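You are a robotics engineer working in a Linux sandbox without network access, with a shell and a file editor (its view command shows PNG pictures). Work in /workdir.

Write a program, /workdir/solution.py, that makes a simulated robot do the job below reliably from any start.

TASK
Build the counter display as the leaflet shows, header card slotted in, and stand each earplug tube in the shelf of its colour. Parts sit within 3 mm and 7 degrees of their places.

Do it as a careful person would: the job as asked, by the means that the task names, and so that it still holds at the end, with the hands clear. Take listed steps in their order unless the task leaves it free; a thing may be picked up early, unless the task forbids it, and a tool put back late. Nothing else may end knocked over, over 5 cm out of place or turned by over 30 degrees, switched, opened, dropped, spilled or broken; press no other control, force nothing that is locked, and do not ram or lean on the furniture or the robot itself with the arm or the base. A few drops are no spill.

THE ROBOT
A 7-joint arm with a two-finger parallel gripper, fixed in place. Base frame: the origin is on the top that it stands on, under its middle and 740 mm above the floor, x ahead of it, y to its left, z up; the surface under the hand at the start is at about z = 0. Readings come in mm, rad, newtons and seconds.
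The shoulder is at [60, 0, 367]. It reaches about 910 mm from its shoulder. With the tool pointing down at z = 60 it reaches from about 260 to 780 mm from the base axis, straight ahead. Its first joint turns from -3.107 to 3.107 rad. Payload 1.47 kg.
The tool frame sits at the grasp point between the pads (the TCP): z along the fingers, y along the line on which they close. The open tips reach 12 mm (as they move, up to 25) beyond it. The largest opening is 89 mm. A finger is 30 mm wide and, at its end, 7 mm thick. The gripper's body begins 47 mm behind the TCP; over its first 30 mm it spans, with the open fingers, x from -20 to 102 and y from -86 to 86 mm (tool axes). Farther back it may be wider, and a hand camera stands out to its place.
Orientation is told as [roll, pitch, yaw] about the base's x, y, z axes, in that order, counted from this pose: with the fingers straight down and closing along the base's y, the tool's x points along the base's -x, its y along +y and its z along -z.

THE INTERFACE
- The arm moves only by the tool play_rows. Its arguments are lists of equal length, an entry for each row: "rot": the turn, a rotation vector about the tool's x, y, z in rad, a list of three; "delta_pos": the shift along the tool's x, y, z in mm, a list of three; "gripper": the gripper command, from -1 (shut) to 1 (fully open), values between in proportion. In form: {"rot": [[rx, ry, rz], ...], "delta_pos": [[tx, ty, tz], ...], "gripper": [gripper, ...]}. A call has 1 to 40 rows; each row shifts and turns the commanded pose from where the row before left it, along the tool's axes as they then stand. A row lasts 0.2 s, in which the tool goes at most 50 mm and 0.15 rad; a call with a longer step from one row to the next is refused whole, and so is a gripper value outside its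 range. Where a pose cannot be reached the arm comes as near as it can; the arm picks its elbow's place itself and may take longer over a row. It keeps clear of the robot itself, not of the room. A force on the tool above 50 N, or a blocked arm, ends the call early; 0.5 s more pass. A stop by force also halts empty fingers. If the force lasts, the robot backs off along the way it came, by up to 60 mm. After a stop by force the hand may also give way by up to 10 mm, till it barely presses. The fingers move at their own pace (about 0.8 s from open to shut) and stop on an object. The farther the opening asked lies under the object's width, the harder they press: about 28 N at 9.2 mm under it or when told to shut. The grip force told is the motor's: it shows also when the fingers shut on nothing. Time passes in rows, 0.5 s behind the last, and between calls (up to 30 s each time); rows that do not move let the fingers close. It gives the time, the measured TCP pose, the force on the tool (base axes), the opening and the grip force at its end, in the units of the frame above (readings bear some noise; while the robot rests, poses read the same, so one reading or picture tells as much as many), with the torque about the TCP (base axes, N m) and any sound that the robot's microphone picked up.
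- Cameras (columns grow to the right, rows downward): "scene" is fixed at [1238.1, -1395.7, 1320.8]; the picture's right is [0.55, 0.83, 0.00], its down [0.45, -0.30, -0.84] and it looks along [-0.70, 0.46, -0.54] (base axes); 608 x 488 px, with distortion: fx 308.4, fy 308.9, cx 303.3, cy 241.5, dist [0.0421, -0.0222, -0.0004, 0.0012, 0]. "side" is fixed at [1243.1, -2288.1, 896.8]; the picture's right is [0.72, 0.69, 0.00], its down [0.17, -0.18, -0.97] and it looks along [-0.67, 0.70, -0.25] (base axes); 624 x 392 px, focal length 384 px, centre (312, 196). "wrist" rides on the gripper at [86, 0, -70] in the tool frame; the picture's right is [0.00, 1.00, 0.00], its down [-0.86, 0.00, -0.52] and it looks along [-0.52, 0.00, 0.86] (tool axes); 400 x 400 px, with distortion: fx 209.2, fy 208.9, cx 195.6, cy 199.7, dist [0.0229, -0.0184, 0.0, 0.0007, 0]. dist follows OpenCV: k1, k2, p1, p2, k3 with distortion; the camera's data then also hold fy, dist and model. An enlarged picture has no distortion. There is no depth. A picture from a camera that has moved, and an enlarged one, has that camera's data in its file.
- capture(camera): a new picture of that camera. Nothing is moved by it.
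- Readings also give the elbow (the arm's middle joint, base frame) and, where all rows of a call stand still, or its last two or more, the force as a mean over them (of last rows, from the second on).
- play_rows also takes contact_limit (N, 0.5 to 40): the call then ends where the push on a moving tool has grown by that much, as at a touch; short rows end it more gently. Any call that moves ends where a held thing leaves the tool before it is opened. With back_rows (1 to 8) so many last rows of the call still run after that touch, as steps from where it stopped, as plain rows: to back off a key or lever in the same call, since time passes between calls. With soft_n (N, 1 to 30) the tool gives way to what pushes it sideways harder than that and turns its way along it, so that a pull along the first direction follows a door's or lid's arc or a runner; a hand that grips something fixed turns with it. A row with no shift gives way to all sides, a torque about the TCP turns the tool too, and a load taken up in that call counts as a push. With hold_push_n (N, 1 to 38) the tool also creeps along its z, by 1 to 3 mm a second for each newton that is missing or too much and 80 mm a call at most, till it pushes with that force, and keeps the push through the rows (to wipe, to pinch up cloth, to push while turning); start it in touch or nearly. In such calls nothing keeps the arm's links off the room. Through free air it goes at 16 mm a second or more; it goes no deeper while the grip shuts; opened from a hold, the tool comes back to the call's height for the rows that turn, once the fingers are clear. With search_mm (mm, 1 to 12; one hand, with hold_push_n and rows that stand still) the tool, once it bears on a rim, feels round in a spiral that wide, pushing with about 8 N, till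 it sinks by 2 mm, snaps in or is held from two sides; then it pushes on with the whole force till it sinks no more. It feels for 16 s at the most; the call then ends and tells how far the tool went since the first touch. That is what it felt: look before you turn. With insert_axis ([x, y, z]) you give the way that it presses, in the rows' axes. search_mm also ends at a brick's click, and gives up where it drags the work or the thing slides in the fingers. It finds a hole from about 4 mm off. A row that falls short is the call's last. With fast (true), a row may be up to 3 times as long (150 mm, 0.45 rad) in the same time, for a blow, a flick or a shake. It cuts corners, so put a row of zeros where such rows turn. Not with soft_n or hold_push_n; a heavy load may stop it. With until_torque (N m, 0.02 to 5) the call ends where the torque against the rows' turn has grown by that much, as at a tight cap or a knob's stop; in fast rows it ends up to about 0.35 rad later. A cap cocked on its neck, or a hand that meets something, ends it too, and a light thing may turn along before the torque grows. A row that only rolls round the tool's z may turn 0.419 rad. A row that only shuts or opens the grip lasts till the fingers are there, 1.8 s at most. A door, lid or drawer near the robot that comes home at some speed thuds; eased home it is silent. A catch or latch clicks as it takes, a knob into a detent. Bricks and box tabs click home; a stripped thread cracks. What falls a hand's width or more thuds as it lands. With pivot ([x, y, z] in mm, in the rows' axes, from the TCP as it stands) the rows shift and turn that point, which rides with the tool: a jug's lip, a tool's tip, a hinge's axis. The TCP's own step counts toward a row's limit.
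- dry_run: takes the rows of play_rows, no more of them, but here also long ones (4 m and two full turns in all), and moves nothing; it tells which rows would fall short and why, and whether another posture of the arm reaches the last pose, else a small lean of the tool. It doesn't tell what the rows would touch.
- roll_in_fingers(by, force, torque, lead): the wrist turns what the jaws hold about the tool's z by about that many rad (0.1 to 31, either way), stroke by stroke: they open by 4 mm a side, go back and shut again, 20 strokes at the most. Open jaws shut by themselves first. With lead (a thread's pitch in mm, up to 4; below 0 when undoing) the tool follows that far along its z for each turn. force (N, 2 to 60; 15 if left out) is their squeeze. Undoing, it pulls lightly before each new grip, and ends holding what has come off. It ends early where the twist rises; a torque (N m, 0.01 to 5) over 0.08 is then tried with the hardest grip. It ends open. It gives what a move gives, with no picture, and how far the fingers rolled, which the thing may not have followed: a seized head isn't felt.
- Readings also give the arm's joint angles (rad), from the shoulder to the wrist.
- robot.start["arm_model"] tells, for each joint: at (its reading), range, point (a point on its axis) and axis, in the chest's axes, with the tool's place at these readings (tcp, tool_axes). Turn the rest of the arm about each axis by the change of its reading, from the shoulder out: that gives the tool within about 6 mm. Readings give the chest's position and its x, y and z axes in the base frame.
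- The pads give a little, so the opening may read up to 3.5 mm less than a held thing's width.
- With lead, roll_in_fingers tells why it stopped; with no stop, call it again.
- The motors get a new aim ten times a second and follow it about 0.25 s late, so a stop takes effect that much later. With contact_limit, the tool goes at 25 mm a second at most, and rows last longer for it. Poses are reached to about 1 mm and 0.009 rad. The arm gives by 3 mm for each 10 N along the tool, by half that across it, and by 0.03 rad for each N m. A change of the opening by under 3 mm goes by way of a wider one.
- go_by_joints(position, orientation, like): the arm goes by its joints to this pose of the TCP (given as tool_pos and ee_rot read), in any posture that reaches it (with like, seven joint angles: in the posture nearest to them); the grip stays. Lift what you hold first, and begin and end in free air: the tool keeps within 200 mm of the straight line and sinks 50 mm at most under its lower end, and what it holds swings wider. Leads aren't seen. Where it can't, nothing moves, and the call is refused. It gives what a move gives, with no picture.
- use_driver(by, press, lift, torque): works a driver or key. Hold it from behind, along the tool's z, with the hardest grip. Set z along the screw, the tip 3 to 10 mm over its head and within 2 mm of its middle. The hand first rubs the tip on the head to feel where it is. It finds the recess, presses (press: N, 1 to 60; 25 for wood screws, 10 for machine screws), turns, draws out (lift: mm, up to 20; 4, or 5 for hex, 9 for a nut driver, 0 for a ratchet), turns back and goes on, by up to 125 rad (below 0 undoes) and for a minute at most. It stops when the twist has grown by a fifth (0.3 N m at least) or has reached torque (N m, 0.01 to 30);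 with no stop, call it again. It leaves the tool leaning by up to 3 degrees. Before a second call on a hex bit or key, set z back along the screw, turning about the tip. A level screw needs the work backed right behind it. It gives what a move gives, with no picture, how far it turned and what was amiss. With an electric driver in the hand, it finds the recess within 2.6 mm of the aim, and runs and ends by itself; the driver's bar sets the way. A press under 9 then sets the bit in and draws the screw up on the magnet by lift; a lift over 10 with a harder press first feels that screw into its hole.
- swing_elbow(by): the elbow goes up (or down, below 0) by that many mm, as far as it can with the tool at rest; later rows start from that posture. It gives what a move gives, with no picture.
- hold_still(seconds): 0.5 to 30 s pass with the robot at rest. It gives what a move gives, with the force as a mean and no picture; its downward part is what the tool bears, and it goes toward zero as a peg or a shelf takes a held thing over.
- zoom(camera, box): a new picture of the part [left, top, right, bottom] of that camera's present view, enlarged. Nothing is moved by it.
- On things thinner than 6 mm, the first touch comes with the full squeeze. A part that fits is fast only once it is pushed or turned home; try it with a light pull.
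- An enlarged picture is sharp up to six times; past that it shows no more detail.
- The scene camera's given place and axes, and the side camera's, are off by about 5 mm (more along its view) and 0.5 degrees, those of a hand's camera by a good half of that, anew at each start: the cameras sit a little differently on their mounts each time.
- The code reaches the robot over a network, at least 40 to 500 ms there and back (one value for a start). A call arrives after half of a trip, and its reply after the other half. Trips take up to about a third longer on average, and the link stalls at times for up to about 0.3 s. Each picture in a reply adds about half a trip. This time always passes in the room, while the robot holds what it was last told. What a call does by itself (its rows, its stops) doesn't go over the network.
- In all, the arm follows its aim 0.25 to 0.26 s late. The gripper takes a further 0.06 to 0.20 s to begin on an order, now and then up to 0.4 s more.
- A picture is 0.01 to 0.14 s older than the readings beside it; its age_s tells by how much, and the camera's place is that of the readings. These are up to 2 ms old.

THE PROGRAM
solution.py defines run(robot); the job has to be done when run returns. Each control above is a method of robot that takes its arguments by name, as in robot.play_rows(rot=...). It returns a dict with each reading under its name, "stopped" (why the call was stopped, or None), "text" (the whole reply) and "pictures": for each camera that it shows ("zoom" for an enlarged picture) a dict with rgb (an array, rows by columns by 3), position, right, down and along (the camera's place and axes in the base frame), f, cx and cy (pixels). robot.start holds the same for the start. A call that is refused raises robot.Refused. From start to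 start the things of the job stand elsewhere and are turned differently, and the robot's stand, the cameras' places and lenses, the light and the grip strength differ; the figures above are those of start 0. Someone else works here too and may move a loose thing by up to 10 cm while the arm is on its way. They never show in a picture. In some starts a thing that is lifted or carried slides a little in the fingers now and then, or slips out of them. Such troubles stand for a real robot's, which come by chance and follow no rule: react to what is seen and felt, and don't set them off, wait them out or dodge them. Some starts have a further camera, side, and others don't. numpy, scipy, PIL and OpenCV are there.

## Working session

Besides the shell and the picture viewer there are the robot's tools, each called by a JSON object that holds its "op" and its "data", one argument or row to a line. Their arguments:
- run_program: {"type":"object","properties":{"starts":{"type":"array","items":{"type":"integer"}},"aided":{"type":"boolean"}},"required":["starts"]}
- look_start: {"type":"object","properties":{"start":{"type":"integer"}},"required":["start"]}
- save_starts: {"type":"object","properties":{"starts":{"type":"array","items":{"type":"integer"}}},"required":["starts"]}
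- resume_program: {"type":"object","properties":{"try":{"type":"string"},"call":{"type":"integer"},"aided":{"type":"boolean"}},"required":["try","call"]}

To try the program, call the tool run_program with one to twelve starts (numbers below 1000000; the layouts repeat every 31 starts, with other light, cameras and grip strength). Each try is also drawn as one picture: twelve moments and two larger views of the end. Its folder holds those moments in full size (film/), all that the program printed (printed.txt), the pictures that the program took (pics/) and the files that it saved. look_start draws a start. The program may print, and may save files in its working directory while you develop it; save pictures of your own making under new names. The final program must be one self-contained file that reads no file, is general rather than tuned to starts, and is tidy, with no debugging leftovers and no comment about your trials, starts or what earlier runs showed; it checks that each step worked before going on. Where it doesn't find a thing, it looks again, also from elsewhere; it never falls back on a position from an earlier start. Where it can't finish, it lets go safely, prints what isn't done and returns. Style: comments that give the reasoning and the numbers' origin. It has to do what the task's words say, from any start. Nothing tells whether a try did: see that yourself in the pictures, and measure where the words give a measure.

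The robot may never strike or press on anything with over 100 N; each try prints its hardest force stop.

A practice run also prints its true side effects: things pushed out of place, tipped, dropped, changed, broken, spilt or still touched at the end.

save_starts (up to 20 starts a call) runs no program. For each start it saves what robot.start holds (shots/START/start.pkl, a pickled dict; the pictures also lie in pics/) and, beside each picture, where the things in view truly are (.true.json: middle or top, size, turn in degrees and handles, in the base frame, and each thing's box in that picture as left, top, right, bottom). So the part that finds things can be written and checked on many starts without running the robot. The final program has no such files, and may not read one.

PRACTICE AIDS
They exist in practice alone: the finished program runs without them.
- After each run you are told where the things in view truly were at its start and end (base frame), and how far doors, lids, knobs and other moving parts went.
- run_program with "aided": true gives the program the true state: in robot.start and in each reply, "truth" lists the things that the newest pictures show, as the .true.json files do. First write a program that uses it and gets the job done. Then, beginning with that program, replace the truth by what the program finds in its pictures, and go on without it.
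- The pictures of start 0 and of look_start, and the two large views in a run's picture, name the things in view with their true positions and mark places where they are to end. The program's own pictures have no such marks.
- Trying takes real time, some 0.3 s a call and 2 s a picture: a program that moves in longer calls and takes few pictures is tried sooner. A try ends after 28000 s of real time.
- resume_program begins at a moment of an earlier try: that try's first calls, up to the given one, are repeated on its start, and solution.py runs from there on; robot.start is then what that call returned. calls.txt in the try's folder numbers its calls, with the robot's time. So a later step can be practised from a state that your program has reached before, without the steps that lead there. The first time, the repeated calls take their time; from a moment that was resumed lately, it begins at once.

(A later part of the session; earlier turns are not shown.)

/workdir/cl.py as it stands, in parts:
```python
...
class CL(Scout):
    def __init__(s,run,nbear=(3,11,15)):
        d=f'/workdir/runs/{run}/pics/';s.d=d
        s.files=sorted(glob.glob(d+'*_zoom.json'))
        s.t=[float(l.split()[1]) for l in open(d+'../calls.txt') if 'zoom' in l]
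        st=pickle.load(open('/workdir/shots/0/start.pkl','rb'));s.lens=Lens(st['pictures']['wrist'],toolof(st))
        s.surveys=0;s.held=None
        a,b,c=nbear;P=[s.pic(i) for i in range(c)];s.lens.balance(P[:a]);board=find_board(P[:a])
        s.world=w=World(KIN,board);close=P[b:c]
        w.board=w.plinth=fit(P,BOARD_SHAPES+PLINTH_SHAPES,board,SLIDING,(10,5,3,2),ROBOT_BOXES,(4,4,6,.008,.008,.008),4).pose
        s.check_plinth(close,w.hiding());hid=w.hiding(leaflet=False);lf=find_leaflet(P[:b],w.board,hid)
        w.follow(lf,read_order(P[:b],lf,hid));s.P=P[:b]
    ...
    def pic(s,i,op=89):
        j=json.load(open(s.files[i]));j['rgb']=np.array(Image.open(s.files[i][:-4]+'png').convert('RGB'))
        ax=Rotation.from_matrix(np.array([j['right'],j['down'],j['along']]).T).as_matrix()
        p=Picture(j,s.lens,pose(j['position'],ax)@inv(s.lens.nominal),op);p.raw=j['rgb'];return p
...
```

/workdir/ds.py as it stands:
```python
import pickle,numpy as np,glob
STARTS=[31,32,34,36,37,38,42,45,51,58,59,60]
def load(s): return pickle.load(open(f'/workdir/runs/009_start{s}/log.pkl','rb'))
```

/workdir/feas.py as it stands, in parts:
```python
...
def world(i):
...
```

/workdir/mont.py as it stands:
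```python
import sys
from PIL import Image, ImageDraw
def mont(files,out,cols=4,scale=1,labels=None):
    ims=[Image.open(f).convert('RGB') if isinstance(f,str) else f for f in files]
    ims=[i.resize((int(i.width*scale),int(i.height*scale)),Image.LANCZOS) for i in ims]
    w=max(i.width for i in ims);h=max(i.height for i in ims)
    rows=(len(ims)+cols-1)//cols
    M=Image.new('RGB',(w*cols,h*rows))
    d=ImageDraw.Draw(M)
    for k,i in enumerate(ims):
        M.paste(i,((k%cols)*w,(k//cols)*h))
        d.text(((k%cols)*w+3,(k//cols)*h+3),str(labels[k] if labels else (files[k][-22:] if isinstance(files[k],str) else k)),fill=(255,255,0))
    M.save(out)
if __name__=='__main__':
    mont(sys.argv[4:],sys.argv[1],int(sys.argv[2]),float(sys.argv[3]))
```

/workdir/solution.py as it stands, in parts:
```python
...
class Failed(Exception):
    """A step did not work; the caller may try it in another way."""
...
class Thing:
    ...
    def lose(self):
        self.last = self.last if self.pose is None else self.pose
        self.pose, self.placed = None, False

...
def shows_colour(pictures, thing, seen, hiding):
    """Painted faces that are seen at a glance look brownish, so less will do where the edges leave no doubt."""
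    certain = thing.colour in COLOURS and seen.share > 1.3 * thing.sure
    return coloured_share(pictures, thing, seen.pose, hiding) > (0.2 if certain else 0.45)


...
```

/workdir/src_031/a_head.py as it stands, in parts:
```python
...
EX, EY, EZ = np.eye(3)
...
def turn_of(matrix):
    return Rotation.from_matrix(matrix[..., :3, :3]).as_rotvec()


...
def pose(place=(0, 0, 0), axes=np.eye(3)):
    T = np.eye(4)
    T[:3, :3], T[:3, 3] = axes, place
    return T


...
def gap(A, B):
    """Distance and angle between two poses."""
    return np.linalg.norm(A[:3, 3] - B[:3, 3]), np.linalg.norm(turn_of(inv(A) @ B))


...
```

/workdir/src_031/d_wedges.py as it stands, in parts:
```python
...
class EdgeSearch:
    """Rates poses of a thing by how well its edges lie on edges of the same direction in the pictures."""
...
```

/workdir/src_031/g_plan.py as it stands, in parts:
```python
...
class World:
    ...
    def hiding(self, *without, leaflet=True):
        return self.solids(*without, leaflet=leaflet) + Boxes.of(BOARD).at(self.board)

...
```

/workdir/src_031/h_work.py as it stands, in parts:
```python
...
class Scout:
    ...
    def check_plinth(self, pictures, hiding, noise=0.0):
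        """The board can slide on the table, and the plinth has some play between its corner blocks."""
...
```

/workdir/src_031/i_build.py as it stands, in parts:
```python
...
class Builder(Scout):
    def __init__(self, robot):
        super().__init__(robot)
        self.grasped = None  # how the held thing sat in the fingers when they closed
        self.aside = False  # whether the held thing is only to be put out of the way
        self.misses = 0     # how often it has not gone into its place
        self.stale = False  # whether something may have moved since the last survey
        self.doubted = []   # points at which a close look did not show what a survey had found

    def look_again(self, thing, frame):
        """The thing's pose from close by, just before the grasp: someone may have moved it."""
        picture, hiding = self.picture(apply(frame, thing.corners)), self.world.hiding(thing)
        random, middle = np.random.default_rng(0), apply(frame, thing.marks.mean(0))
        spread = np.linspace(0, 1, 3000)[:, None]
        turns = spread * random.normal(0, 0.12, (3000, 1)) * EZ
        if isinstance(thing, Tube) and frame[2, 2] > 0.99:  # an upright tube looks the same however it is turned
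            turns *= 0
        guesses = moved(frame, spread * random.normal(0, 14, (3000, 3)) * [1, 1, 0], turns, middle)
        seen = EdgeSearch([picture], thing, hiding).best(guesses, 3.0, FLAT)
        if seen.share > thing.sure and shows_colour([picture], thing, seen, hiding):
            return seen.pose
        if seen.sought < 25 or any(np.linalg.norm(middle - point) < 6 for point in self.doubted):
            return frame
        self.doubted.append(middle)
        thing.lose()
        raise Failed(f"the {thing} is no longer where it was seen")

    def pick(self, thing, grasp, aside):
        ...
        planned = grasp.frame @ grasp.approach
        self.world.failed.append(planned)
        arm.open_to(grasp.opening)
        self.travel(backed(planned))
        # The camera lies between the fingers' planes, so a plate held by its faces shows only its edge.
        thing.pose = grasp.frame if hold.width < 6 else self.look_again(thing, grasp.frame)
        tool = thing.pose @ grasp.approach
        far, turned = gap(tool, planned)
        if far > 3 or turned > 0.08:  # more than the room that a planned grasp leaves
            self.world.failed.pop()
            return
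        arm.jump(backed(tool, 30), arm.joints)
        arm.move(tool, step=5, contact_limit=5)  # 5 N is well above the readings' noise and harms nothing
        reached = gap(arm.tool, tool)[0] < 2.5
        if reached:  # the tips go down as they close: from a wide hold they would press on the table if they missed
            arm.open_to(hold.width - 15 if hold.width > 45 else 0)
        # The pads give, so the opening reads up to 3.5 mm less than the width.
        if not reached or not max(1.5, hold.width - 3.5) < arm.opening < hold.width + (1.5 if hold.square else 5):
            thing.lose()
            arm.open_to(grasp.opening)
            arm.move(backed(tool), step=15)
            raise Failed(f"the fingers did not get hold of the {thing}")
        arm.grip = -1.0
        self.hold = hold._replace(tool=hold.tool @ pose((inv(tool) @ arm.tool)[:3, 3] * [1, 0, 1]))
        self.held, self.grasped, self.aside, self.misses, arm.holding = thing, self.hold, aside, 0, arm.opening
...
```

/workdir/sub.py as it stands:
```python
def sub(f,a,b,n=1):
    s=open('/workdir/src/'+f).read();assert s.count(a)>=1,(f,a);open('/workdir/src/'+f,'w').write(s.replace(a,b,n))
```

View /workdir/loop316.png

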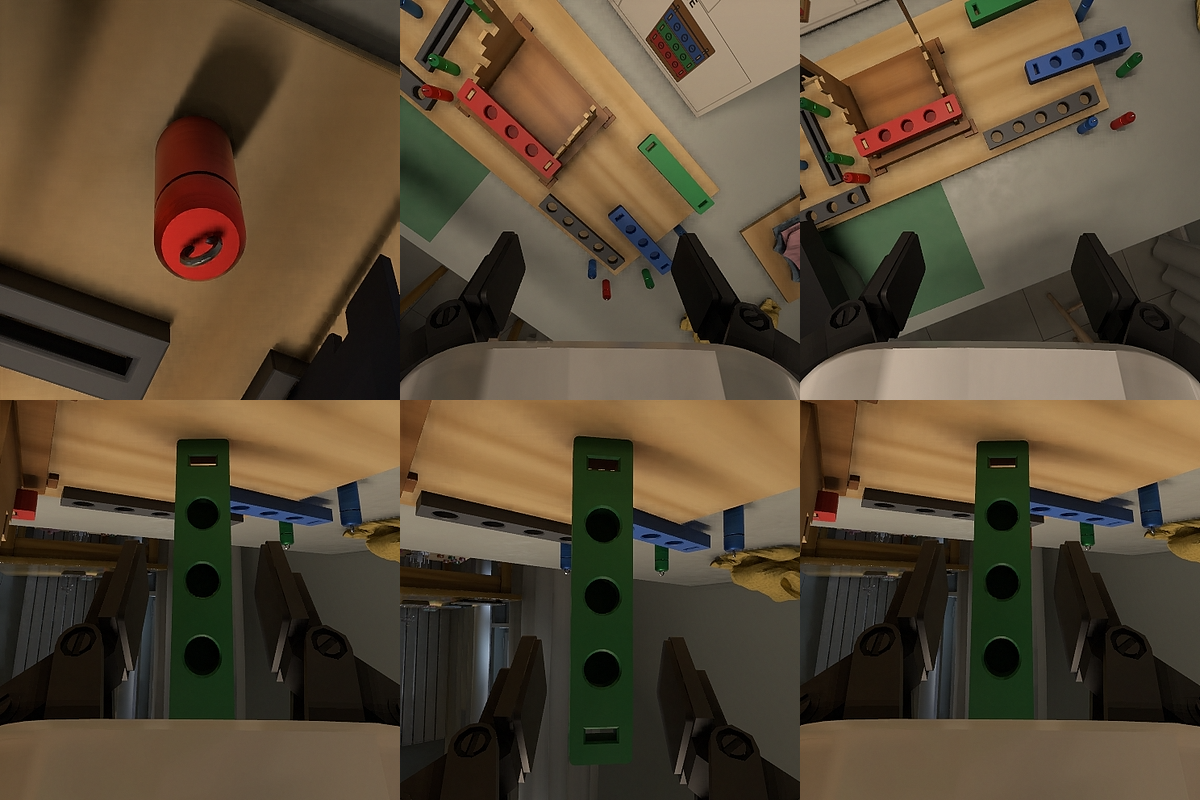

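```bash
cd /workdir && cp solution.py /tmp/clean_solution.py && head -12 dev.py | cut -c1-200; ls runs/032_start316/pics | sort -n | sed -n '1,8p;200,204p' | tr '\n' ' '; sed -i "s|s.files=sorted(glob.glob(d+'\*_zoom.json'))|s.files=sorted(glob.glob(d+'*_zoom.json'),key=lambda f:int(f.split('/')[-1].split('_')[0]))|" cl.py; cat > t.py <<'E'
from cl import *
r=CL('032_start316');w=r.world
for i in range(60,104):
    j=json.load(open(r.files[i]));print(i,r.files[i][-14:],int(r.t[i]),np.round(j['position']),np.round(j['along'],2),round(j['f']))
E
timeout 200 python3 t.py
```

```text
import os;os.environ["OPENBLAS_NUM_THREADS"]="1"
import glob,pickle,numpy as np,sys,time
from PIL import Image
from mont import mont
from ds import *
for _f in sorted(glob.glob('/workdir/src/[a-s]_*.py')): exec(compile(open(_f).read(),_f,'exec'))
np.set_printoptions(precision=2,suppress=True,linewidth=170)
def toolof(r): return pose(r["tool_pos"], Rotation.from_euler("xyz", r["ee_rot"]).as_matrix() @ TOOL_DOWN)
def pics(s):
    LOG,TR,B,st=load(s);lens=Lens(st['pictures']['wrist'],toolof(st))
    P=[Picture(l[2],lens,toolof(l[1]),l[1]['opening']) for l in LOG]
    for p,l in zip(P,LOG): p.tag=l[0];p.raw=l[2]['rgb']
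000_scene.json 000_scene.png 000_wrist.json 000_wrist.png 009_zoom.json 009_zoom.png 014_zoom.json 014_zoom.png 525_zoom.png 532_zoom.json 532_zoom.png 538_zoom.json 538_zoom.png 60 /338_zoom.json 650 [ 367. -563.  193.] [-0.   -0.06 -1.  ] 315
61 /348_zoom.json 669 [ 123. -698.  384.] [ 0.31  0.31 -0.9 ] 204
62 /351_zoom.json 674 [ 363. -697.  384.] [-0.31  0.31 -0.9 ] 204
63 /356_zoom.json 678 [ 360. -507.  384.] [-0.4   0.17 -0.9 ] 204
64 /360_zoom.json 684 [ 121. -508.  384.] [ 0.31  0.31 -0.9 ] 204
65 /363_zoom.json 688 [ 118. -308.  384.] [ 0.31  0.31 -0.9 ] 204
66 /367_zoom.json 694 [ 358. -307.  384.] [-0.4   0.17 -0.9 ] 204
67 /370_zoom.json 697 [ 356. -108.  384.] [-0.4   0.17 -0.9 ] 204
68 /374_zoom.json 703 [ 226. -147.  384.] [ 0.12  0.29 -0.95] 204
69 /380_zoom.json 720 [ 442. -572.  253.] [-0.55  0.   -0.84] 390
70 /384_zoom.json 726 [ 331. -508.  253.] [ 0.02 -0.06 -1.  ] 412
71 /388_zoom.json 731 [ 330. -634.  253.] [ 0.21  0.51 -0.84] 395
72 /395_zoom.json 771 [ 365. -414.   96.] [ 0.02 -0.91 -0.42] 447
73 /406_zoom.json 791 [ 284. -523.  270.] [ 0.36  0.21 -0.91] 237
74 /416_zoom.json 808 [ 103. -656.  385.] [-0.06  0.   -1.  ] 204
75 /419_zoom.json 811 [ 341. -653.  384.] [-0.31 -0.   -0.95] 204
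76 /423_zoom.json 816 [ 339. -463.  384.] [-0.32  0.   -0.95] 204
77 /426_zoom.json 819 [ 100. -466.  384.] [-0.06 -0.   -1.  ] 204
78 /429_zoom.json 823 [  98. -266.  384.] [-0.06 -0.   -1.  ] 204
79 /433_zoom.json 828 [ 337. -263.  384.] [-0.29 -0.12 -0.95] 204
80 /436_zoom.json 831 [335. -62. 384.] [-0.22 -0.22 -0.95] 204
81 /443_zoom.json 837 [ 310. -159.  384.] [-0.4   0.17 -0.9 ] 204
82 /447_zoom.json 862 [ 445. -111.  304.] [-0.55 -0.   -0.84] 368
83 /451_zoom.json 868 [336. -46. 305.] [ 0.21 -0.51 -0.84] 371
84 /454_zoom.json 871 [ 336. -173.  305.] [ 0.03  0.06 -1.  ] 398
85 /458_zoom.json 878 [ 387. -509.  336.] [-0.55 -0.   -0.84] 650
86 /462_zoom.json 883 [ 277. -444.  335.] [ 0.   -0.55 -0.83] 641
87 /467_zoom.json 892 [ 276. -570.  335.] [ 0.21  0.51 -0.84] 645
88 /475_zoom.json 930 [ 469. -414.  102.] [-0.83 -0.49 -0.25] 300
89 /480_zoom.json 950 [ 442. -394.  148.] [-0.73 -0.64 -0.25] 324
90 /485_zoom.json 968 [ 470. -415.  103.] [-0.84 -0.49 -0.25] 301
91 /491_zoom.json 987 [ 473. -441.  148.] [-0.89 -0.37 -0.25] 326
92 /496_zoom.json 1006 [ 463. -409.   82.] [-0.81 -0.53 -0.25] 298
93 /501_zoom.json 1024 [ 469. -433.  148.] [-0.88 -0.41 -0.26] 326
94 /507_zoom.json 1040 [ 459. -407.  115.] [-0.82 -0.56 -0.06] 317
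95 /513_zoom.json 1058 [ 474. -421.  104.] [-0.86 -0.45 -0.26] 301
96 /519_zoom.json 1074 [ 453. -400.  114.] [-0.79 -0.61 -0.06] 316
97 /525_zoom.json 1090 [ 473. -419.  103.] [-0.85 -0.47 -0.25] 301
98 /532_zoom.json 1105 [ 451. -398.  114.] [-0.78 -0.62 -0.06] 317
99 /538_zoom.json 1122 [ 473. -420.  102.] [-0.85 -0.46 -0.25] 300
100 /544_zoom.json 1138 [ 453. -399.  114.] [-0.79 -0.61 -0.05] 316
101 /550_zoom.json 1155 [ 473. -421.  104.] [-0.85 -0.46 -0.25] 301
102 /557_zoom.json 1171 [ 454. -401.  114.] [-0.8  -0.6  -0.06] 316
103 /563_zoom.json 1188 [ 474. -421.  103.] [-0.85 -0.45 -0.26] 301
```

```bash
cd /workdir && cat > t.py <<'E'
from cl import *
r=CL('032_start316');w=r.world
S=[r.pic(i) for i in range(74,82)]
for k in range(3): r.check_plinth(S,w.hiding(),2.5)
print('board',w.board[:3,3],turn_of(w.board))
t=next(s for s in w.shelves if s.colour=='green')
class Bd(Builder):
    def __init__(s): s.world=w;s.doubted=[]
    def picture(s,around=None): return s.p
b=Bd()
# shelf on end; holes towards +x+y
n=np.array([np.cos(np.radians(30)),np.sin(np.radians(30)),0])
T=pose((313,-508,101),np.column_stack([EZ,np.cross(n,EZ),n]));t.pose=T
def show(T): return f"{T[:3,3].round(1)} yaw {np.degrees(np.arctan2(T[1,2],T[0,2])):.1f}"
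for i in range(88,100):
    b.p=r.pic(i,47);f=t.pose;g=b.look_again(t,f)
    e=EdgeSearch([b.p],t,w.hiding(t));print(i,show(g),'gap',np.round(gap(f,g),2),'from truth',show(b.look_again(t,T)));t.pose=g
E
timeout 250 python3 -u t.py
```

```text
board [ 267.15 -322.24   -0.07] [-0.   -0.   -1.56]
88 [ 313.  -508.2  101. ] yaw 41.3 gap [0.2 0.2] from truth [ 313.  -508.2  101. ] yaw 41.3
89 [ 313.8 -506.5  101. ] yaw 30.5 gap [1.89 0.19] from truth [ 313.8 -506.5  101. ] yaw 30.5
90 [ 312.9 -507.8  101. ] yaw 38.9 gap [1.57 0.15] from truth [ 313.4 -507.8  101. ] yaw 40.3
91 [ 314.1 -507.1  101. ] yaw 33.2 gap [1.45 0.1 ] from truth [ 314.2 -507.1  101. ] yaw 33.4
92 [ 313.4 -506.2  101. ] yaw 25.2 gap [1.15 0.14] from truth [ 312.7 -506.7  101. ] yaw 25.2
93 [ 313.5 -507.2  101. ] yaw 34.5 gap [1.06 0.16] from truth [ 313.8 -507.1  101. ] yaw 35.1
94 [ 313.5 -506.4  101. ] yaw 26.0 gap [0.82 0.15] from truth [ 313.6 -506.3  101. ] yaw 25.3
95 [ 312.4 -506.   101. ] yaw 19.3 gap [1.16 0.12] from truth [ 313.6 -507.3  101. ] yaw 37.4
96 [ 313.8 -506.4  101. ] yaw 28.2 gap [1.48 0.16] from truth [ 313.7 -506.5  101. ] yaw 29.1
97 [ 313.5 -507.6  101. ] yaw 38.4 gap [1.19 0.18] from truth [ 313.3 -507.8  101. ] yaw 39.0
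98 [ 313.9 -506.4  101. ] yaw 28.4 gap [1.21 0.17] from truth [ 313.8 -506.4  101. ] yaw 28.3
99 [ 314.2 -507.1  101. ] yaw 38.3 gap [0.79 0.17] from truth [ 313.9 -507.3  101. ] yaw 37.5
```

```bash
cd /workdir && python3 - <<'E'
from sub import sub
sub('i_build.py','''        if seen.share > thing.sure and shows_colour([picture], thing, seen, hiding):
            return seen.pose
''','''        if seen.share > thing.sure and shows_colour([picture], thing, seen, hiding):
            # One picture tells the turn of a shelf that stands on its end only to 0.2 rad; a survey's three do better.
            if isinstance(thing, Shelf) and abs(frame[2, 0]) > 0.99 and gap(seen.pose, frame)[1] < 0.3:
                return pose(seen.pose[:3, 3], frame[:3, :3])
            return seen.pose
''')
sub('i_build.py','''        if far > 3 or turned > 0.08:  # more than the room that a planned grasp leaves
            self.world.failed.pop()
            return
''','''        if far > 3 or turned > 0.08:  # more than the room that a planned grasp leaves
            self.replans += 1
            if self.replans % 5 == 0:
                thing.lose()
                raise Failed(f"the close looks at the {thing} disagree")
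            self.world.failed.pop()
            return
        self.replans = 0
''')
sub('i_build.py','''        self.misses = 0     # how often it has not gone into its place
''','''        self.misses = 0     # how often it has not gone into its place
        self.replans = 0    # how often in a row a close look has upset a planned grasp
''')
E
./build.sh && python3 lint.py && timeout 100 python3 -u t.py | tail -6; diff v/solution_031.py solution.py | grep -c '^[<>]'; for d in runs/031_* runs/032_* runs/026_*; do echo $d $(stat -c %y $d/solution.py $d/printed.txt $d/film.png | cut -c12-19); done; nproc
```

```text
2085 solution.py
undefined []
unused ['__add__']
long []
94 [ 313.6 -506.3  101. ] yaw 30.0 gap [0.95 0.  ] from truth [ 313.6 -506.3  101. ] yaw 30.0
95 [ 313.6 -507.2  101. ] yaw 30.0 gap [0.94 0.  ] from truth [ 313.6 -507.3  101. ] yaw 30.0
96 [ 313.5 -506.7  101. ] yaw 30.0 gap [0.54 0.  ] from truth [ 313.7 -506.5  101. ] yaw 30.0
97 [ 313.3 -507.7  101. ] yaw 30.0 gap [1.07 0.  ] from truth [ 313.3 -507.8  101. ] yaw 30.0
98 [ 313.8 -506.4  101. ] yaw 30.0 gap [1.36 0.  ] from truth [ 313.8 -506.4  101. ] yaw 30.0
99 [ 313.9 -507.3  101. ] yaw 30.0 gap [0.89 0.  ] from truth [ 313.9 -507.3  101. ] yaw 30.0
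9
runs/031_start293 15:16:05 15:38:40 00:00:00
runs/031_start297 15:16:02 15:32:57 00:00:00
runs/031_start298 15:16:21 15:31:24 00:00:00
runs/031_start299 15:16:03 15:37:37 00:00:00
runs/031_start305 15:16:24 15:36:07 00:00:00
runs/031_start306 15:16:04 15:34:23 00:00:00
runs/032_start308 15:40:50 15:58:39 00:00:00
runs/032_start311 15:41:23 16:02:21 00:00:00
runs/032_start313 15:40:43 16:00:39 00:00:00
runs/032_start316 15:41:11 16:43:07 00:00:00
runs/032_start319 15:40:44 15:57:29 00:00:00
runs/032_start322 15:40:46 15:58:40 00:00:00
runs/026_start217 11:51:12 12:03:25 00:00:00
runs/026_start218 11:51:11 12:12:24 00:00:00
runs/026_start219 11:51:15 12:04:12 00:00:00
runs/026_start220 11:52:18 12:09:44 00:00:00
runs/026_start221 11:51:11 12:05:38 00:00:00
runs/026_start222 11:52:18 12:09:20 00:00:00
2
```

```bash
cd /workdir && cp solution.py v/solution_033.py && rm -rf src_033 && cp -r src src_033
```

```text
(no output)
```

{"op": "run_program", "data": {
  "starts": [347,342,344,340,341,343,345,346,348,349],
  "aided": false
}}

```text
start 347: the program ran to its end; ended at 1873 s after 1197 calls; force stops 0; side effects: none; picture: runs/033_start347/film.png
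truly, at the start (base frame, mm): stepped side middle [280.0, -70.0, 76.0], turned -90.0 degrees; stepped side middle [280.0, -150.0, 76.0], turned -90.0 degrees; display shelf middle [310.0, -545.0, 19.0], turned -90.0 degrees; earplug tube middle [195.0, -199.0, 38.0], turned 138.0 degrees; display shelf middle [428.0, -331.0, 15.0], turned -90.0 degrees; earplug tube middle [236.0, -186.0, 38.0], turned -28.0 degrees; earplug tube middle [331.0, -183.0, 38.0], turned 11.0 degrees; display shelf middle [242.0, -632.0, 19.0], turned 86.0 degrees; earplug tube middle [302.0, -674.0, 27.0], turned -110.0 degrees; earplug tube middle [262.0, -104.0, 38.0], turned 144.0 degrees; earplug tube middle [115.0, -608.0, 27.0], turned 84.0 degrees; header card middle [392.0, -110.0, 51.0], turned -90.0 degrees; display plinth middle [280.0, -320.0, 19.0], turned -90.0 degrees; display board middle [280.0, -320.0, 12.0], turned -90.0 degrees; display leaflet middle [556.0, -316.0, 133.0], turned -91.0 degrees
truly, at the end (base frame, mm): stepped side middle [267.0, -248.0, 81.0], turned -90.0 degrees; stepped side middle [268.0, -398.0, 81.0], turned -90.0 degrees; display shelf middle [222.0, -323.0, 47.0], turned -90.0 degrees; earplug tube middle [99.0, -668.0, 27.0], turned 104.0 degrees; earplug tube middle [330.0, -14.0, 38.0], turned 47.0 degrees; earplug tube middle [181.0, -202.0, 38.0], turned 139.0 degrees; display shelf middle [378.0, -576.0, 19.0], turned -59.0 degrees; earplug tube middle [222.0, -189.0, 38.0], turned -28.0 degrees; earplug tube middle [317.0, -185.0, 38.0], turned 11.0 degrees; display shelf middle [231.0, -635.0, 19.0], turned 87.0 degrees; earplug tube middle [302.0, -674.0, 27.0], turned -110.0 degrees; earplug tube middle [247.0, -107.0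, 38.0], turned 144.0 degrees; earplug tube middle [115.0, -608.0, 27.0], turned 84.0 degrees; header card middle [373.0, -112.0, 51.0], turned -90.0 degrees; display plinth middle [267.0, -323.0, 19.0], turned -90.0 degrees; display board middle [266.0, -323.0, 12.0], turned -90.0 degrees
Trying again: the fingers did not get hold of the green shelf.
Trying again: the green shelf did not go into its place.
Trying again: the arm fell short of a pose.
Trying again: the green shelf did not go into its place.
Trying again: the arm fell short of a pose.
Trying again: the arm fell short of a pose.
Trying again: the green shelf did not go into its place.
Trying again: the arm fell short of a pose.
Trying again: the arm fell short of a pose.
Trying again: the green shelf did not go into its place.
Trying again: the arm fell short of a pose.
Trying again: the green shelf did not go into its place.
Trying again: the arm fell short of a pose.
Trying again: the green shelf did not go into its place.
Trying again: the green shelf did not go into its place.
Stopped: the arm fell short of a pose.
Not in place: green shelf, blue shelf, header card, blue tube, blue tube, blue tube, green tube, green tube, green tube, red tube, red tube, red tube.

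start 342: the program ran to its end; ended at 1356 s after 704 calls; force stops 0; side effects: none; picture: runs/033_start342/film.png
truly, at the start (base frame, mm): stepped side middle [220.0, 130.0, 76.0], turned 0.0 degrees; stepped side middle [300.0, 130.0, 76.0], turned 0.0 degrees; display shelf middle [695.0, 160.0, 19.0], turned 0.0 degrees; earplug tube middle [746.0, -67.0, 27.0], turned 117.0 degrees; earplug tube middle [183.0, 70.0, 38.0], turned 153.0 degrees; earplug tube middle [262.0, 192.0, 38.0], turned -116.0 degrees; display shelf middle [745.0, 227.0, 19.0], turned -12.0 degrees; earplug tube middle [344.0, 111.0, 38.0], turned -80.0 degrees; earplug tube middle [570.0, 245.0, 38.0], turned -97.0 degrees; earplug tube middle [602.0, 233.0, 38.0], turned 1.0 degrees; display shelf middle [843.0, 16.0, 8.0], turned 97.0 degrees; earplug tube middle [625.0, 118.0, 38.0], turned 132.0 degrees; earplug tube middle [424.0, 18.0, 38.0], turned -83.0 degrees; header card middle [260.0, 242.0, 51.0], turned 0.0 degrees; display plinth middle [470.0, 130.0, 19.0], turned 0.0 degrees; display board middle [470.0, 130.0, 12.0], turned 0.0 degrees
truly, at the end (base frame, mm): stepped side middle [395.0, 129.0, 81.0], turned 0.0 degrees; stepped side middle [545.0, 130.0, 81.0], turned 0.0 degrees; display shelf middle [471.0, 83.0, 47.0], turned 0.0 degrees; earplug tube middle [470.0, 83.0, 70.0], turned -109.0 degrees; earplug tube middle [430.0, 83.0, 70.0], turned -173.0 degrees; earplug tube middle [510.0, 83.0, 70.0], turned 60.0 degrees; display shelf middle [470.0, 121.0, 72.0], turned 0.0 degrees; earplug tube middle [510.0, 121.0, 95.0], turned -161.0 degrees; earplug tube middle [430.0, 120.0, 95.0], turned 147.0 degrees; earplug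 tube middle [470.0, 121.0, 95.0], turned 167.0 degrees; display shelf middle [471.0, 159.0, 97.0], turned -180.0 degrees; earplug tube middle [511.0, 159.0, 120.0], turned -118.0 degrees; earplug tube middle [470.0, 159.0, 120.0], turned -107.0 degrees; earplug tube middle [431.0, 159.0, 120.0], turned -33.0 degrees; header card middle [470.0, 186.0, 134.0], turned 0.0 degrees; display plinth middle [470.0, 130.0, 19.0], turned 0.0 degrees
The display is built and filled.

start 344: the program ran to its end; ended at 1129 s after 639 calls; force stops 0; side effects: none; picture: runs/033_start344/film.png
truly, at the start (base frame, mm): stepped side middle [220.0, 180.0, 76.0], turned 0.0 degrees; stepped side middle [300.0, 180.0, 76.0], turned 0.0 degrees; display shelf middle [854.0, 117.0, 13.0], turned -110.0 degrees; earplug tube middle [435.0, 12.0, 9.0], turned 7.0 degrees; earplug tube middle [269.0, 255.0, 38.0], turned 153.0 degrees; earplug tube middle [180.0, 109.0, 38.0], turned 56.0 degrees; display shelf middle [698.0, 243.0, 19.0], turned -23.0 degrees; earplug tube middle [258.0, 136.0, 38.0], turned 144.0 degrees; earplug tube middle [783.0, 350.0, 9.0], turned 5.0 degrees; earplug tube middle [380.0, 305.0, 38.0], turned -172.0 degrees; display shelf middle [695.0, 140.0, 19.0], turned 0.0 degrees; earplug tube middle [778.0, 43.0, 38.0], turned -115.0 degrees; earplug tube middle [276.0, 70.0, 38.0], turned 25.0 degrees; earplug tube middle [432.0, 286.0, 38.0], turned 83.0 degrees; header card middle [260.0, 292.0, 51.0], turned 0.0 degrees; towel middle [14.0, 435.0, 20.0], its own corners [[35.0, 338.0, 26.0], [-39.0, 321.0, 3.0], [-36.0, 368.0, 14.0], [128.0, 462.0, 12.0]], 27% lying open
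truly, at the end (base frame, mm): stepped side middle [395.0, 181.0, 81.0], turned 0.0 degrees; stepped side middle [545.0, 181.0, 81.0], turned 0.0 degrees; display shelf middle [471.0, 135.0, 47.0], turned 180.0 degrees; earplug tube middle [431.0, 135.0, 70.0], turned -163.0 degrees; earplug tube middle [511.0, 134.0, 70.0], turned -14.0 degrees; earplug tube middle [471.0, 134.0, 70.0], turned -38.0 degrees; display shelf middle [471.0, 173.0, 72.0], turned 0.0 degrees; earplug tube middle [431.0, 173.0, 95.0], turned -124.0 degrees; earplug tube middle [470.0, 173.0, 95.0], turned -18.0 degrees; earplug tube middle [511.0, 174.0, 95.0], turned 132.0 degrees; display shelf middle [470.0, 210.0, 97.0], turned 0.0 degrees; earplug tube middle [431.0, 209.0, 120.0], turned -70.0 degrees; earplug tube middle [471.0, 210.0, 120.0], turned -152.0 degrees; earplug tube middle [511.0, 210.0, 120.0], turned -94.0 degrees; header card middle [470.0, 237.0, 134.0], turned 0.0 degrees; display plinth middle [470.0, 180.0, 19.0], turned 0.0 degrees
Trying again: a move by the joints was refused: it found no way there; nothing moved.
Trying again: a move by the joints was refused: it found no way there; nothing moved.
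The display is built and filled.

start 340: the program ran to its end; ended at 1164 s after 623 calls; force stops 0; side effects: none; picture: runs/033_start340/film.png
truly, at the start (base frame, mm): stepped side middle [70.0, 280.0, 76.0], turned 0.0 degrees; stepped side middle [150.0, 280.0, 76.0], turned 0.0 degrees; display shelf middle [545.0, 310.0, 19.0], turned 0.0 degrees; earplug tube middle [535.0, 170.0, 38.0], turned 0.0 degrees; earplug tube middle [256.0, 87.0, 27.0], turned -111.0 degrees; display shelf middle [631.0, 412.0, 19.0], turned -138.0 degrees; earplug tube middle [118.0, 276.0, 38.0], turned -89.0 degrees; earplug tube middle [677.0, 269.0, 27.0], turned -124.0 degrees; earplug tube middle [451.0, 170.0, 38.0], turned 50.0 degrees; display shelf middle [545.0, 240.0, 19.0], turned 0.0 degrees; earplug tube middle [688.0, 230.0, 9.0], turned 99.0 degrees; earplug tube middle [264.0, 162.0, 38.0], turned -27.0 degrees; earplug tube middle [573.0, 129.0, 27.0], turned 56.0 degrees; header card middle [110.0, 392.0, 51.0], turned 0.0 degrees; display leaflet middle [318.0, 552.0, 133.0], turned -1.0 degrees; display plinth middle [320.0, 280.0, 19.0], turned 0.0 degrees
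truly, at the end (base frame, mm): stepped side middle [244.0, 281.0, 81.0], turned 0.0 degrees; stepped side middle [394.0, 281.0, 81.0], turned 0.0 degrees; display shelf middle [319.0, 235.0, 47.0], turned 180.0 degrees; earplug tube middle [319.0, 235.0, 70.0], turned -91.0 degrees; earplug tube middle [280.0, 236.0, 70.0], turned -16.0 degrees; earplug tube middle [360.0, 234.0, 70.0], turned -148.0 degrees; display shelf middle [320.0, 272.0, 72.0], turned 180.0 degrees; earplug tube middle [361.0, 272.0, 95.0], turned 78.0 degrees; earplug tube middle [321.0, 272.0, 95.0], turned 150.0 degrees; earplug tube middle [280.0, 272.0, 95.0], turned -173.0 degrees; display shelf middle [320.0, 311.0, 97.0], turned 0.0 degrees; earplug tube middle [360.0, 311.0, 120.0], turned 144.0 degrees; earplug tube middle [280.0, 310.0, 120.0], turned -117.0 degrees; earplug tube middle [321.0, 311.0, 120.0], turned -125.0 degrees; header card middle [319.0, 338.0, 134.0], turned 0.0 degrees; display plinth middle [319.0, 281.0, 19.0], turned 0.0 degrees
Trying again: the fingers did not get hold of the blue shelf.
The display is built and filled.

start 341: the program ran to its end; ended at 772 s after 484 calls; force stops 0; side effects: none; picture: runs/033_start341/film.png
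truly, at the start (base frame, mm): stepped side middle [220.0, 230.0, 76.0], turned 0.0 degrees; stepped side middle [300.0, 230.0, 76.0], turned 0.0 degrees; display shelf middle [695.0, 260.0, 19.0], turned 0.0 degrees; earplug tube middle [828.0, 170.0, 27.0], turned -165.0 degrees; earplug tube middle [270.0, 212.0, 38.0], turned -124.0 degrees; earplug tube middle [254.0, 299.0, 38.0], turned -164.0 degrees; display shelf middle [647.0, 367.0, 19.0], turned 178.0 degrees; earplug tube middle [185.0, 163.0, 38.0], turned -79.0 degrees; earplug tube middle [710.0, 62.0, 27.0], turned -4.0 degrees; earplug tube middle [601.0, 120.0, 38.0], turned 50.0 degrees; display shelf middle [695.0, 190.0, 19.0], turned 0.0 degrees; earplug tube middle [791.0, 54.0, 27.0], turned -124.0 degrees; earplug tube middle [387.0, 61.0, 9.0], turned 178.0 degrees; earplug tube middle [837.0, 58.0, 27.0], turned 129.0 degrees; header card middle [260.0, 342.0, 51.0], turned 0.0 degrees; display plinth middle [470.0, 230.0, 19.0], turned 0.0 degrees
truly, at the end (base frame, mm): stepped side middle [396.0, 230.0, 81.0], turned 0.0 degrees; stepped side middle [546.0, 231.0, 81.0], turned 0.0 degrees; display shelf middle [471.0, 184.0, 47.0], turned 0.0 degrees; earplug tube middle [511.0, 184.0, 70.0], turned -80.0 degrees; earplug tube middle [432.0, 184.0, 70.0], turned -36.0 degrees; earplug tube middle [472.0, 184.0, 70.0], turned -54.0 degrees; display shelf middle [471.0, 222.0, 72.0], turned 0.0 degrees; earplug tube middle [511.0, 222.0, 95.0], turned 6.0 degrees; earplug tube middle [470.0, 223.0, 95.0], turned 144.0 degrees; earplug tube middle [431.0, 222.0, 95.0], turned 135.0 degrees; display shelf middle [471.0, 261.0, 97.0], turned 0.0 degrees; earplug tube middle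 [471.0, 261.0, 120.0], turned -28.0 degrees; earplug tube middle [510.0, 261.0, 120.0], turned -65.0 degrees; earplug tube middle [431.0, 261.0, 120.0], turned -122.0 degrees; header card middle [471.0, 287.0, 134.0], turned 0.0 degrees; display plinth middle [470.0, 230.0, 19.0], turned 0.0 degrees
The display is built and filled.

start 343: the program ran to its end; ended at 975 s after 590 calls; force stops 0; side effects: none; picture: runs/033_start343/film.png
truly, at the start (base frame, mm): stepped side middle [247.0, 148.0, 76.0], turned -45.0 degrees; stepped side middle [304.0, 92.0, 76.0], turned -45.0 degrees; display shelf middle [605.0, -166.0, 19.0], turned -45.0 degrees; earplug tube middle [542.0, -367.0, 27.0], turned -71.0 degrees; earplug tube middle [308.0, 211.0, 38.0], turned -41.0 degrees; earplug tube middle [245.0, 233.0, 38.0], turned 53.0 degrees; display shelf middle [683.0, -119.0, 19.0], turned 141.0 degrees; earplug tube middle [438.0, 112.0, 38.0], turned -91.0 degrees; earplug tube middle [567.0, -54.0, 38.0], turned 37.0 degrees; earplug tube middle [494.0, -386.0, 27.0], turned 60.0 degrees; display shelf middle [555.0, -216.0, 19.0], turned -45.0 degrees; earplug tube middle [475.0, -338.0, 27.0], turned -173.0 degrees; earplug tube middle [264.0, -108.0, 27.0], turned -120.0 degrees; earplug tube middle [605.0, -391.0, 27.0], turned -9.0 degrees; header card middle [355.0, 199.0, 51.0], turned -45.0 degrees; display leaflet middle [635.0, 156.0, 133.0], turned -44.0 degrees
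truly, at the end (base frame, mm): stepped side middle [371.0, 25.0, 81.0], turned -45.0 degrees; stepped side middle [478.0, -81.0, 81.0], turned -45.0 degrees; display shelf middle [393.0, -61.0, 47.0], turned -45.0 degrees; earplug tube middle [393.0, -61.0, 70.0], turned -64.0 degrees; earplug tube middle [422.0, -88.0, 70.0], turned 126.0 degrees; earplug tube middle [365.0, -33.0, 70.0], turned 73.0 degrees; display shelf middle [419.0, -34.0, 72.0], turned 136.0 degrees; earplug tube middle [449.0, -62.0, 95.0], turned -119.0 degrees; earplug tube middle [390.0, -5.0, 95.0], turned 32.0 degrees; earplug tube middle [420.0, -35.0, 95.0], turned 27.0 degrees; display shelf middle [446.0, -7.0, 97.0], turned -44.0 degrees; earplug tube middle [446.0, -8.0, 120.0], turned 122.0 degrees; earplug tube middle [417.0, 20.0, 120.0], turned 179.0 degrees; earplug tube middle [474.0, -36.0, 120.0], turned 27.0 degrees; header card middle [465.0, 13.0, 134.0], turned -45.0 degrees; display plinth middle [425.0, -28.0, 19.0], turned -45.0 degrees
Trying again: it slipped out of the fingers.
Trying again: it slipped out of the fingers.
The display is built and filled.

start 345: the program ran to its end; ended at 924 s after 573 calls; force stops 0; side effects: none; picture: runs/033_start345/film.png
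truly, at the start (base frame, mm): stepped side middle [247.0, 148.0, 76.0], turned -45.0 degrees; stepped side middle [304.0, 92.0, 76.0], turned -45.0 degrees; display shelf middle [605.0, -166.0, 19.0], turned -45.0 degrees; earplug tube middle [544.0, -364.0, 27.0], turned 77.0 degrees; earplug tube middle [279.0, -120.0, 27.0], turned 159.0 degrees; earplug tube middle [312.0, 37.0, 38.0], turned 57.0 degrees; display shelf middle [654.0, -117.0, 19.0], turned -45.0 degrees; earplug tube middle [726.0, -253.0, 9.0], turned -132.0 degrees; earplug tube middle [467.0, -349.0, 27.0], turned 27.0 degrees; display shelf middle [555.0, -216.0, 19.0], turned -45.0 degrees; earplug tube middle [600.0, -394.0, 27.0], turned -66.0 degrees; earplug tube middle [374.0, 115.0, 38.0], turned 47.0 degrees; earplug tube middle [572.0, -292.0, 38.0], turned -106.0 degrees; header card middle [355.0, 199.0, 51.0], turned -45.0 degrees; display plinth middle [424.0, -28.0, 19.0], turned -45.0 degrees; display board middle [424.0, -28.0, 12.0], turned -45.0 degrees
truly, at the end (base frame, mm): stepped side middle [371.0, 25.0, 81.0], turned -45.0 degrees; stepped side middle [477.0, -81.0, 81.0], turned -45.0 degrees; display shelf middle [392.0, -61.0, 47.0], turned 135.0 degrees; earplug tube middle [364.0, -33.0, 70.0], turned 82.0 degrees; earplug tube middle [420.0, -89.0, 70.0], turned -46.0 degrees; earplug tube middle [392.0, -62.0, 70.0], turned 120.0 degrees; display shelf middle [419.0, -34.0, 72.0], turned -45.0 degrees; earplug tube middle [448.0, -62.0, 95.0], turned 110.0 degrees; earplug tube middle [392.0, -5.0, 95.0], turned 48.0 degrees; earplug tube middle [419.0, -35.0, 95.0], turned 3.0 degrees; display shelf middle [445.0, -7.0, 97.0], turned -45.0 degrees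; earplug tube middle [446.0, -7.0, 120.0], turned 105.0 degrees; earplug tube middle [416.0, 21.0, 120.0], turned -170.0 degrees; earplug tube middle [474.0, -35.0, 120.0], turned -4.0 degrees; header card middle [464.0, 12.0, 134.0], turned -45.0 degrees; display plinth middle [424.0, -28.0, 19.0], turned -45.0 degrees
Trying again: the arm fell short of a pose.
The display is built and filled.

start 346: the program ran to its end; ended at 1079 s after 626 calls; force stops 0; side effects: none; picture: runs/033_start346/film.png
truly, at the start (base frame, mm): stepped side middle [247.0, 148.0, 76.0], turned -45.0 degrees; stepped side middle [304.0, 92.0, 76.0], turned -45.0 degrees; display shelf middle [605.0, -166.0, 19.0], turned -45.0 degrees; earplug tube middle [619.0, -40.0, 38.0], turned 8.0 degrees; earplug tube middle [288.0, 39.0, 38.0], turned -145.0 degrees; display shelf middle [691.0, -258.0, 14.0], turned -135.0 degrees; earplug tube middle [275.0, -105.0, 27.0], turned -168.0 degrees; earplug tube middle [514.0, -342.0, 27.0], turned 105.0 degrees; earplug tube middle [325.0, 59.0, 38.0], turned -162.0 degrees; display shelf middle [555.0, -216.0, 19.0], turned -45.0 degrees; earplug tube middle [624.0, -388.0, 27.0], turned 50.0 degrees; earplug tube middle [373.0, 120.0, 38.0], turned -66.0 degrees; earplug tube middle [668.0, -134.0, 38.0], turned 18.0 degrees; header card middle [355.0, 199.0, 51.0], turned -45.0 degrees; display leaflet middle [592.0, 179.0, 133.0], turned -48.0 degrees; towel middle [282.0, 475.0, 20.0], its own corners [[228.0, 391.0, 26.0], [163.0, 431.0, 3.0], [199.0, 463.0, 14.0], [381.0, 413.0, 12.0]], 27% lying open
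truly, at the end (base frame, mm): stepped side middle [372.0, 25.0, 81.0], turned -45.0 degrees; stepped side middle [478.0, -81.0, 81.0], turned -45.0 degrees; display shelf middle [392.0, -61.0, 47.0], turned 135.0 degrees; earplug tube middle [392.0, -61.0, 70.0], turned -38.0 degrees; earplug tube middle [420.0, -90.0, 70.0], turned 107.0 degrees; earplug tube middle [364.0, -34.0, 70.0], turned -177.0 degrees; display shelf middle [420.0, -34.0, 72.0], turned 135.0 degrees; earplug tube middle [420.0, -35.0, 95.0], turned -65.0 degrees; earplug tube middle [392.0, -6.0, 95.0], turned -57.0 degrees; earplug tube middle [448.0, -62.0, 95.0], turned -106.0 degrees; display shelf middle [446.0, -7.0, 97.0], turned -45.0 degrees; earplug tube middle [446.0, -8.0, 120.0], turned -119.0 degrees; earplug tube middle [417.0, 21.0, 120.0], turned 38.0 degrees; earplug tube middle [474.0, -36.0, 120.0], turned 137.0 degrees; header card middle [465.0, 12.0, 134.0], turned -45.0 degrees; display plinth middle [425.0, -28.0, 19.0], turned -45.0 degrees
Trying again: a move by the joints was refused: it found no way there; nothing moved.
Trying again: it slipped out of the fingers.
The display is built and filled.

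start 348: the program ran to its end; ended at 1255 s after 641 calls; force stops 0; side effects: none; picture: runs/033_start348/film.png
truly, at the start (base frame, mm): stepped side middle [247.0, 148.0, 76.0], turned -45.0 degrees; stepped side middle [304.0, 92.0, 76.0], turned -45.0 degrees; display shelf middle [626.0, -190.0, 19.0], turned 138.0 degrees; earplug tube middle [649.0, -329.0, 9.0], turned -134.0 degrees; earplug tube middle [303.0, 39.0, 38.0], turned -116.0 degrees; earplug tube middle [283.0, -129.0, 27.0], turned -38.0 degrees; display shelf middle [724.0, -88.0, 16.0], turned 42.0 degrees; earplug tube middle [486.0, -327.0, 9.0], turned 138.0 degrees; earplug tube middle [439.0, -199.0, 38.0], turned 5.0 degrees; display shelf middle [555.0, -216.0, 19.0], turned -45.0 degrees; earplug tube middle [583.0, -21.0, 38.0], turned 49.0 degrees; earplug tube middle [263.0, -83.0, 27.0], turned -152.0 degrees; earplug tube middle [513.0, -373.0, 27.0], turned 159.0 degrees; header card middle [355.0, 199.0, 51.0], turned -45.0 degrees; display plinth middle [424.0, -28.0, 19.0], turned -45.0 degrees; display board middle [424.0, -28.0, 12.0], turned -45.0 degrees
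truly, at the end (base frame, mm): stepped side middle [371.0, 25.0, 81.0], turned -45.0 degrees; stepped side middle [478.0, -81.0, 81.0], turned -45.0 degrees; display shelf middle [391.0, -61.0, 47.0], turned 135.0 degrees; earplug tube middle [419.0, -90.0, 70.0], turned -41.0 degrees; earplug tube middle [391.0, -61.0, 70.0], turned -56.0 degrees; earplug tube middle [362.0, -33.0, 70.0], turned 165.0 degrees; display shelf middle [419.0, -34.0, 72.0], turned -45.0 degrees; earplug tube middle [447.0, -64.0, 95.0], turned 147.0 degrees; earplug tube middle [420.0, -35.0, 95.0], turned 48.0 degrees; earplug tube middle [392.0, -6.0, 95.0], turned -125.0 degrees; display shelf middle [446.0, -7.0, 97.0], turned -45.0 degrees; earplug tube middle [417.0, 20.0, 120.0], turned -148.0 degrees; earplug tube middle [474.0, -36.0, 120.0], turned 148.0 degrees; earplug tube middle [446.0, -8.0, 120.0], turned -34.0 degrees; header card middle [465.0, 12.0, 134.0], turned -45.0 degrees; display plinth middle [424.0, -28.0, 19.0], turned -45.0 degrees
Trying again: the fingers did not get hold of the green shelf.
The display is built and filled.

start 349: the program ran to its end; ended at 1076 s after 623 calls; force stops 0; side effects: none; picture: runs/033_start349/film.png
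truly, at the start (base frame, mm): stepped side middle [247.0, 148.0, 76.0], turned -45.0 degrees; stepped side middle [304.0, 92.0, 76.0], turned -45.0 degrees; display shelf middle [605.0, -166.0, 19.0], turned -45.0 degrees; earplug tube middle [576.0, -20.0, 38.0], turned 144.0 degrees; earplug tube middle [370.0, 264.0, 9.0], turned -36.0 degrees; earplug tube middle [366.0, 108.0, 38.0], turned -43.0 degrees; display shelf middle [712.0, -104.0, 17.0], turned 48.0 degrees; earplug tube middle [336.0, 53.0, 38.0], turned -157.0 degrees; earplug tube middle [707.0, -242.0, 27.0], turned 48.0 degrees; earplug tube middle [298.0, -70.0, 38.0], turned -79.0 degrees; display shelf middle [555.0, -216.0, 19.0], turned -45.0 degrees; earplug tube middle [460.0, -339.0, 27.0], turned -83.0 degrees; earplug tube middle [467.0, 106.0, 38.0], turned -63.0 degrees; earplug tube middle [511.0, -353.0, 27.0], turned -158.0 degrees; header card middle [355.0, 199.0, 51.0], turned -45.0 degrees; display leaflet middle [623.0, 164.0, 133.0], turned -48.0 degrees
truly, at the end (base frame, mm): stepped side middle [372.0, 25.0, 81.0], turned -45.0 degrees; stepped side middle [478.0, -81.0, 81.0], turned -45.0 degrees; display shelf middle [393.0, -61.0, 47.0], turned -45.0 degrees; earplug tube middle [393.0, -61.0, 70.0], turned 123.0 degrees; earplug tube middle [363.0, -32.0, 70.0], turned -12.0 degrees; earplug tube middle [421.0, -89.0, 70.0], turned -95.0 degrees; display shelf middle [420.0, -34.0, 72.0], turned -45.0 degrees; earplug tube middle [393.0, -6.0, 95.0], turned 100.0 degrees; earplug tube middle [421.0, -34.0, 95.0], turned 143.0 degrees; earplug tube middle [448.0, -62.0, 95.0], turned -32.0 degrees; display shelf middle [447.0, -7.0, 97.0], turned -45.0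 degrees; earplug tube middle [447.0, -8.0, 120.0], turned 107.0 degrees; earplug tube middle [476.0, -35.0, 120.0], turned 169.0 degrees; earplug tube middle [418.0, 21.0, 120.0], turned -69.0 degrees; header card middle [465.0, 12.0, 134.0], turned -45.0 degrees; display plinth middle [425.0, -29.0, 19.0], turned -45.0 degrees
Trying again: the fingers did not get hold of the red shelf.
The display is built and filled.
```

```bash
cd /workdir && cmp solution.py runs/033_start342/solution.py && echo same && python3 - <<'E'
import numpy as np
# order: plinth, 2 sides, then per shelf: shelf + 3 tubes, card
R={342:(0,"470 130 395 129 545 130 471 83 470 83 430 83 510 83 470 121 510 121 430 120 470 121 471 159 511 159 470 159 431 159 470 186"),
344:(0,"470 180 395 181 545 181 471 135 431 135 511 134 471 134 471 173 431 173 470 173 511 174 470 210 431 209 471 210 511 210 470 237"),
340:(0,"319 281 244 281 394 281 319 235 319 235 280 236 360 234 320 272 361 272 321 272 280 272 320 311 360 311 280 310 321 311 319 338"),
341:(0,"470 230 396 230 546 231 471 184 511 184 432 184 472 184 471 222 511 222 470 223 431 222 471 261 471 261 510 261 431 261 471 287"),
343:(-45,"425 -28 371 25 478 -81 393 -61 393 -61 422 -88 365 -33 419 -34 449 -62 390 -5 420 -35 446 -7 446 -8 417 20 474 -36 465 13"),
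345:(-45,"424 -28 371 25 477 -81 392 -61 364 -33 420 -89 392 -62 419 -34 448 -62 392 -5 419 -35 445 -7 446 -7 416 21 474 -35 464 12"),
346:(-45,"425 -28 372 25 478 -81 392 -61 392 -61 420 -90 364 -34 420 -34 420 -35 392 -6 448 -62 446 -7 446 -8 417 21 474 -36 465 12"),
348:(-45,"424 -28 371 25 478 -81 391 -61 419 -90 391 -61 362 -33 419 -34 447 -64 420 -35 392 -6 446 -7 417 20 474 -36 446 -8 465 12"),
349:(-45,"425 -29 372 25 478 -81 393 -61 393 -61 363 -32 421 -89 420 -34 393 -6 421 -34 448 -62 447 -7 447 -8 476 -35 418 21 465 12")}
S=np.array([(75,0),(-75,0),(0,57)]+[(x,y) for y in(-46,-8,30) for x in(-40,0,40)])
for k,(a,s) in R.items():
    p=np.array(s.split(),float).reshape(-1,2);a=np.radians(a);L=(p[1:]-p[0])@np.array([[np.cos(a),-np.sin(a)],[np.sin(a),np.cos(a)]])
    print(k,np.linalg.norm(L[:,None]-S,axis=2).min(1).max().round(1),end='; ')
from PIL import Image
W=Image.new('RGB',(1500,600))
for i,k in enumerate([347]+list(R)):
    W.paste(Image.open(f'runs/033_start{k}/film.png').convert('RGB').crop((760,600,1160,1000)).resize((300,300)),(300*(i%5),300*(i//5)))
W.save('ends033.png')
E
```

```text
same
342 2.0; 344 2.2; 340 2.2; 341 2.0; 343 1.8; 345 2.0; 346 1.8; 348 2.1; 349 2.0; 
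```

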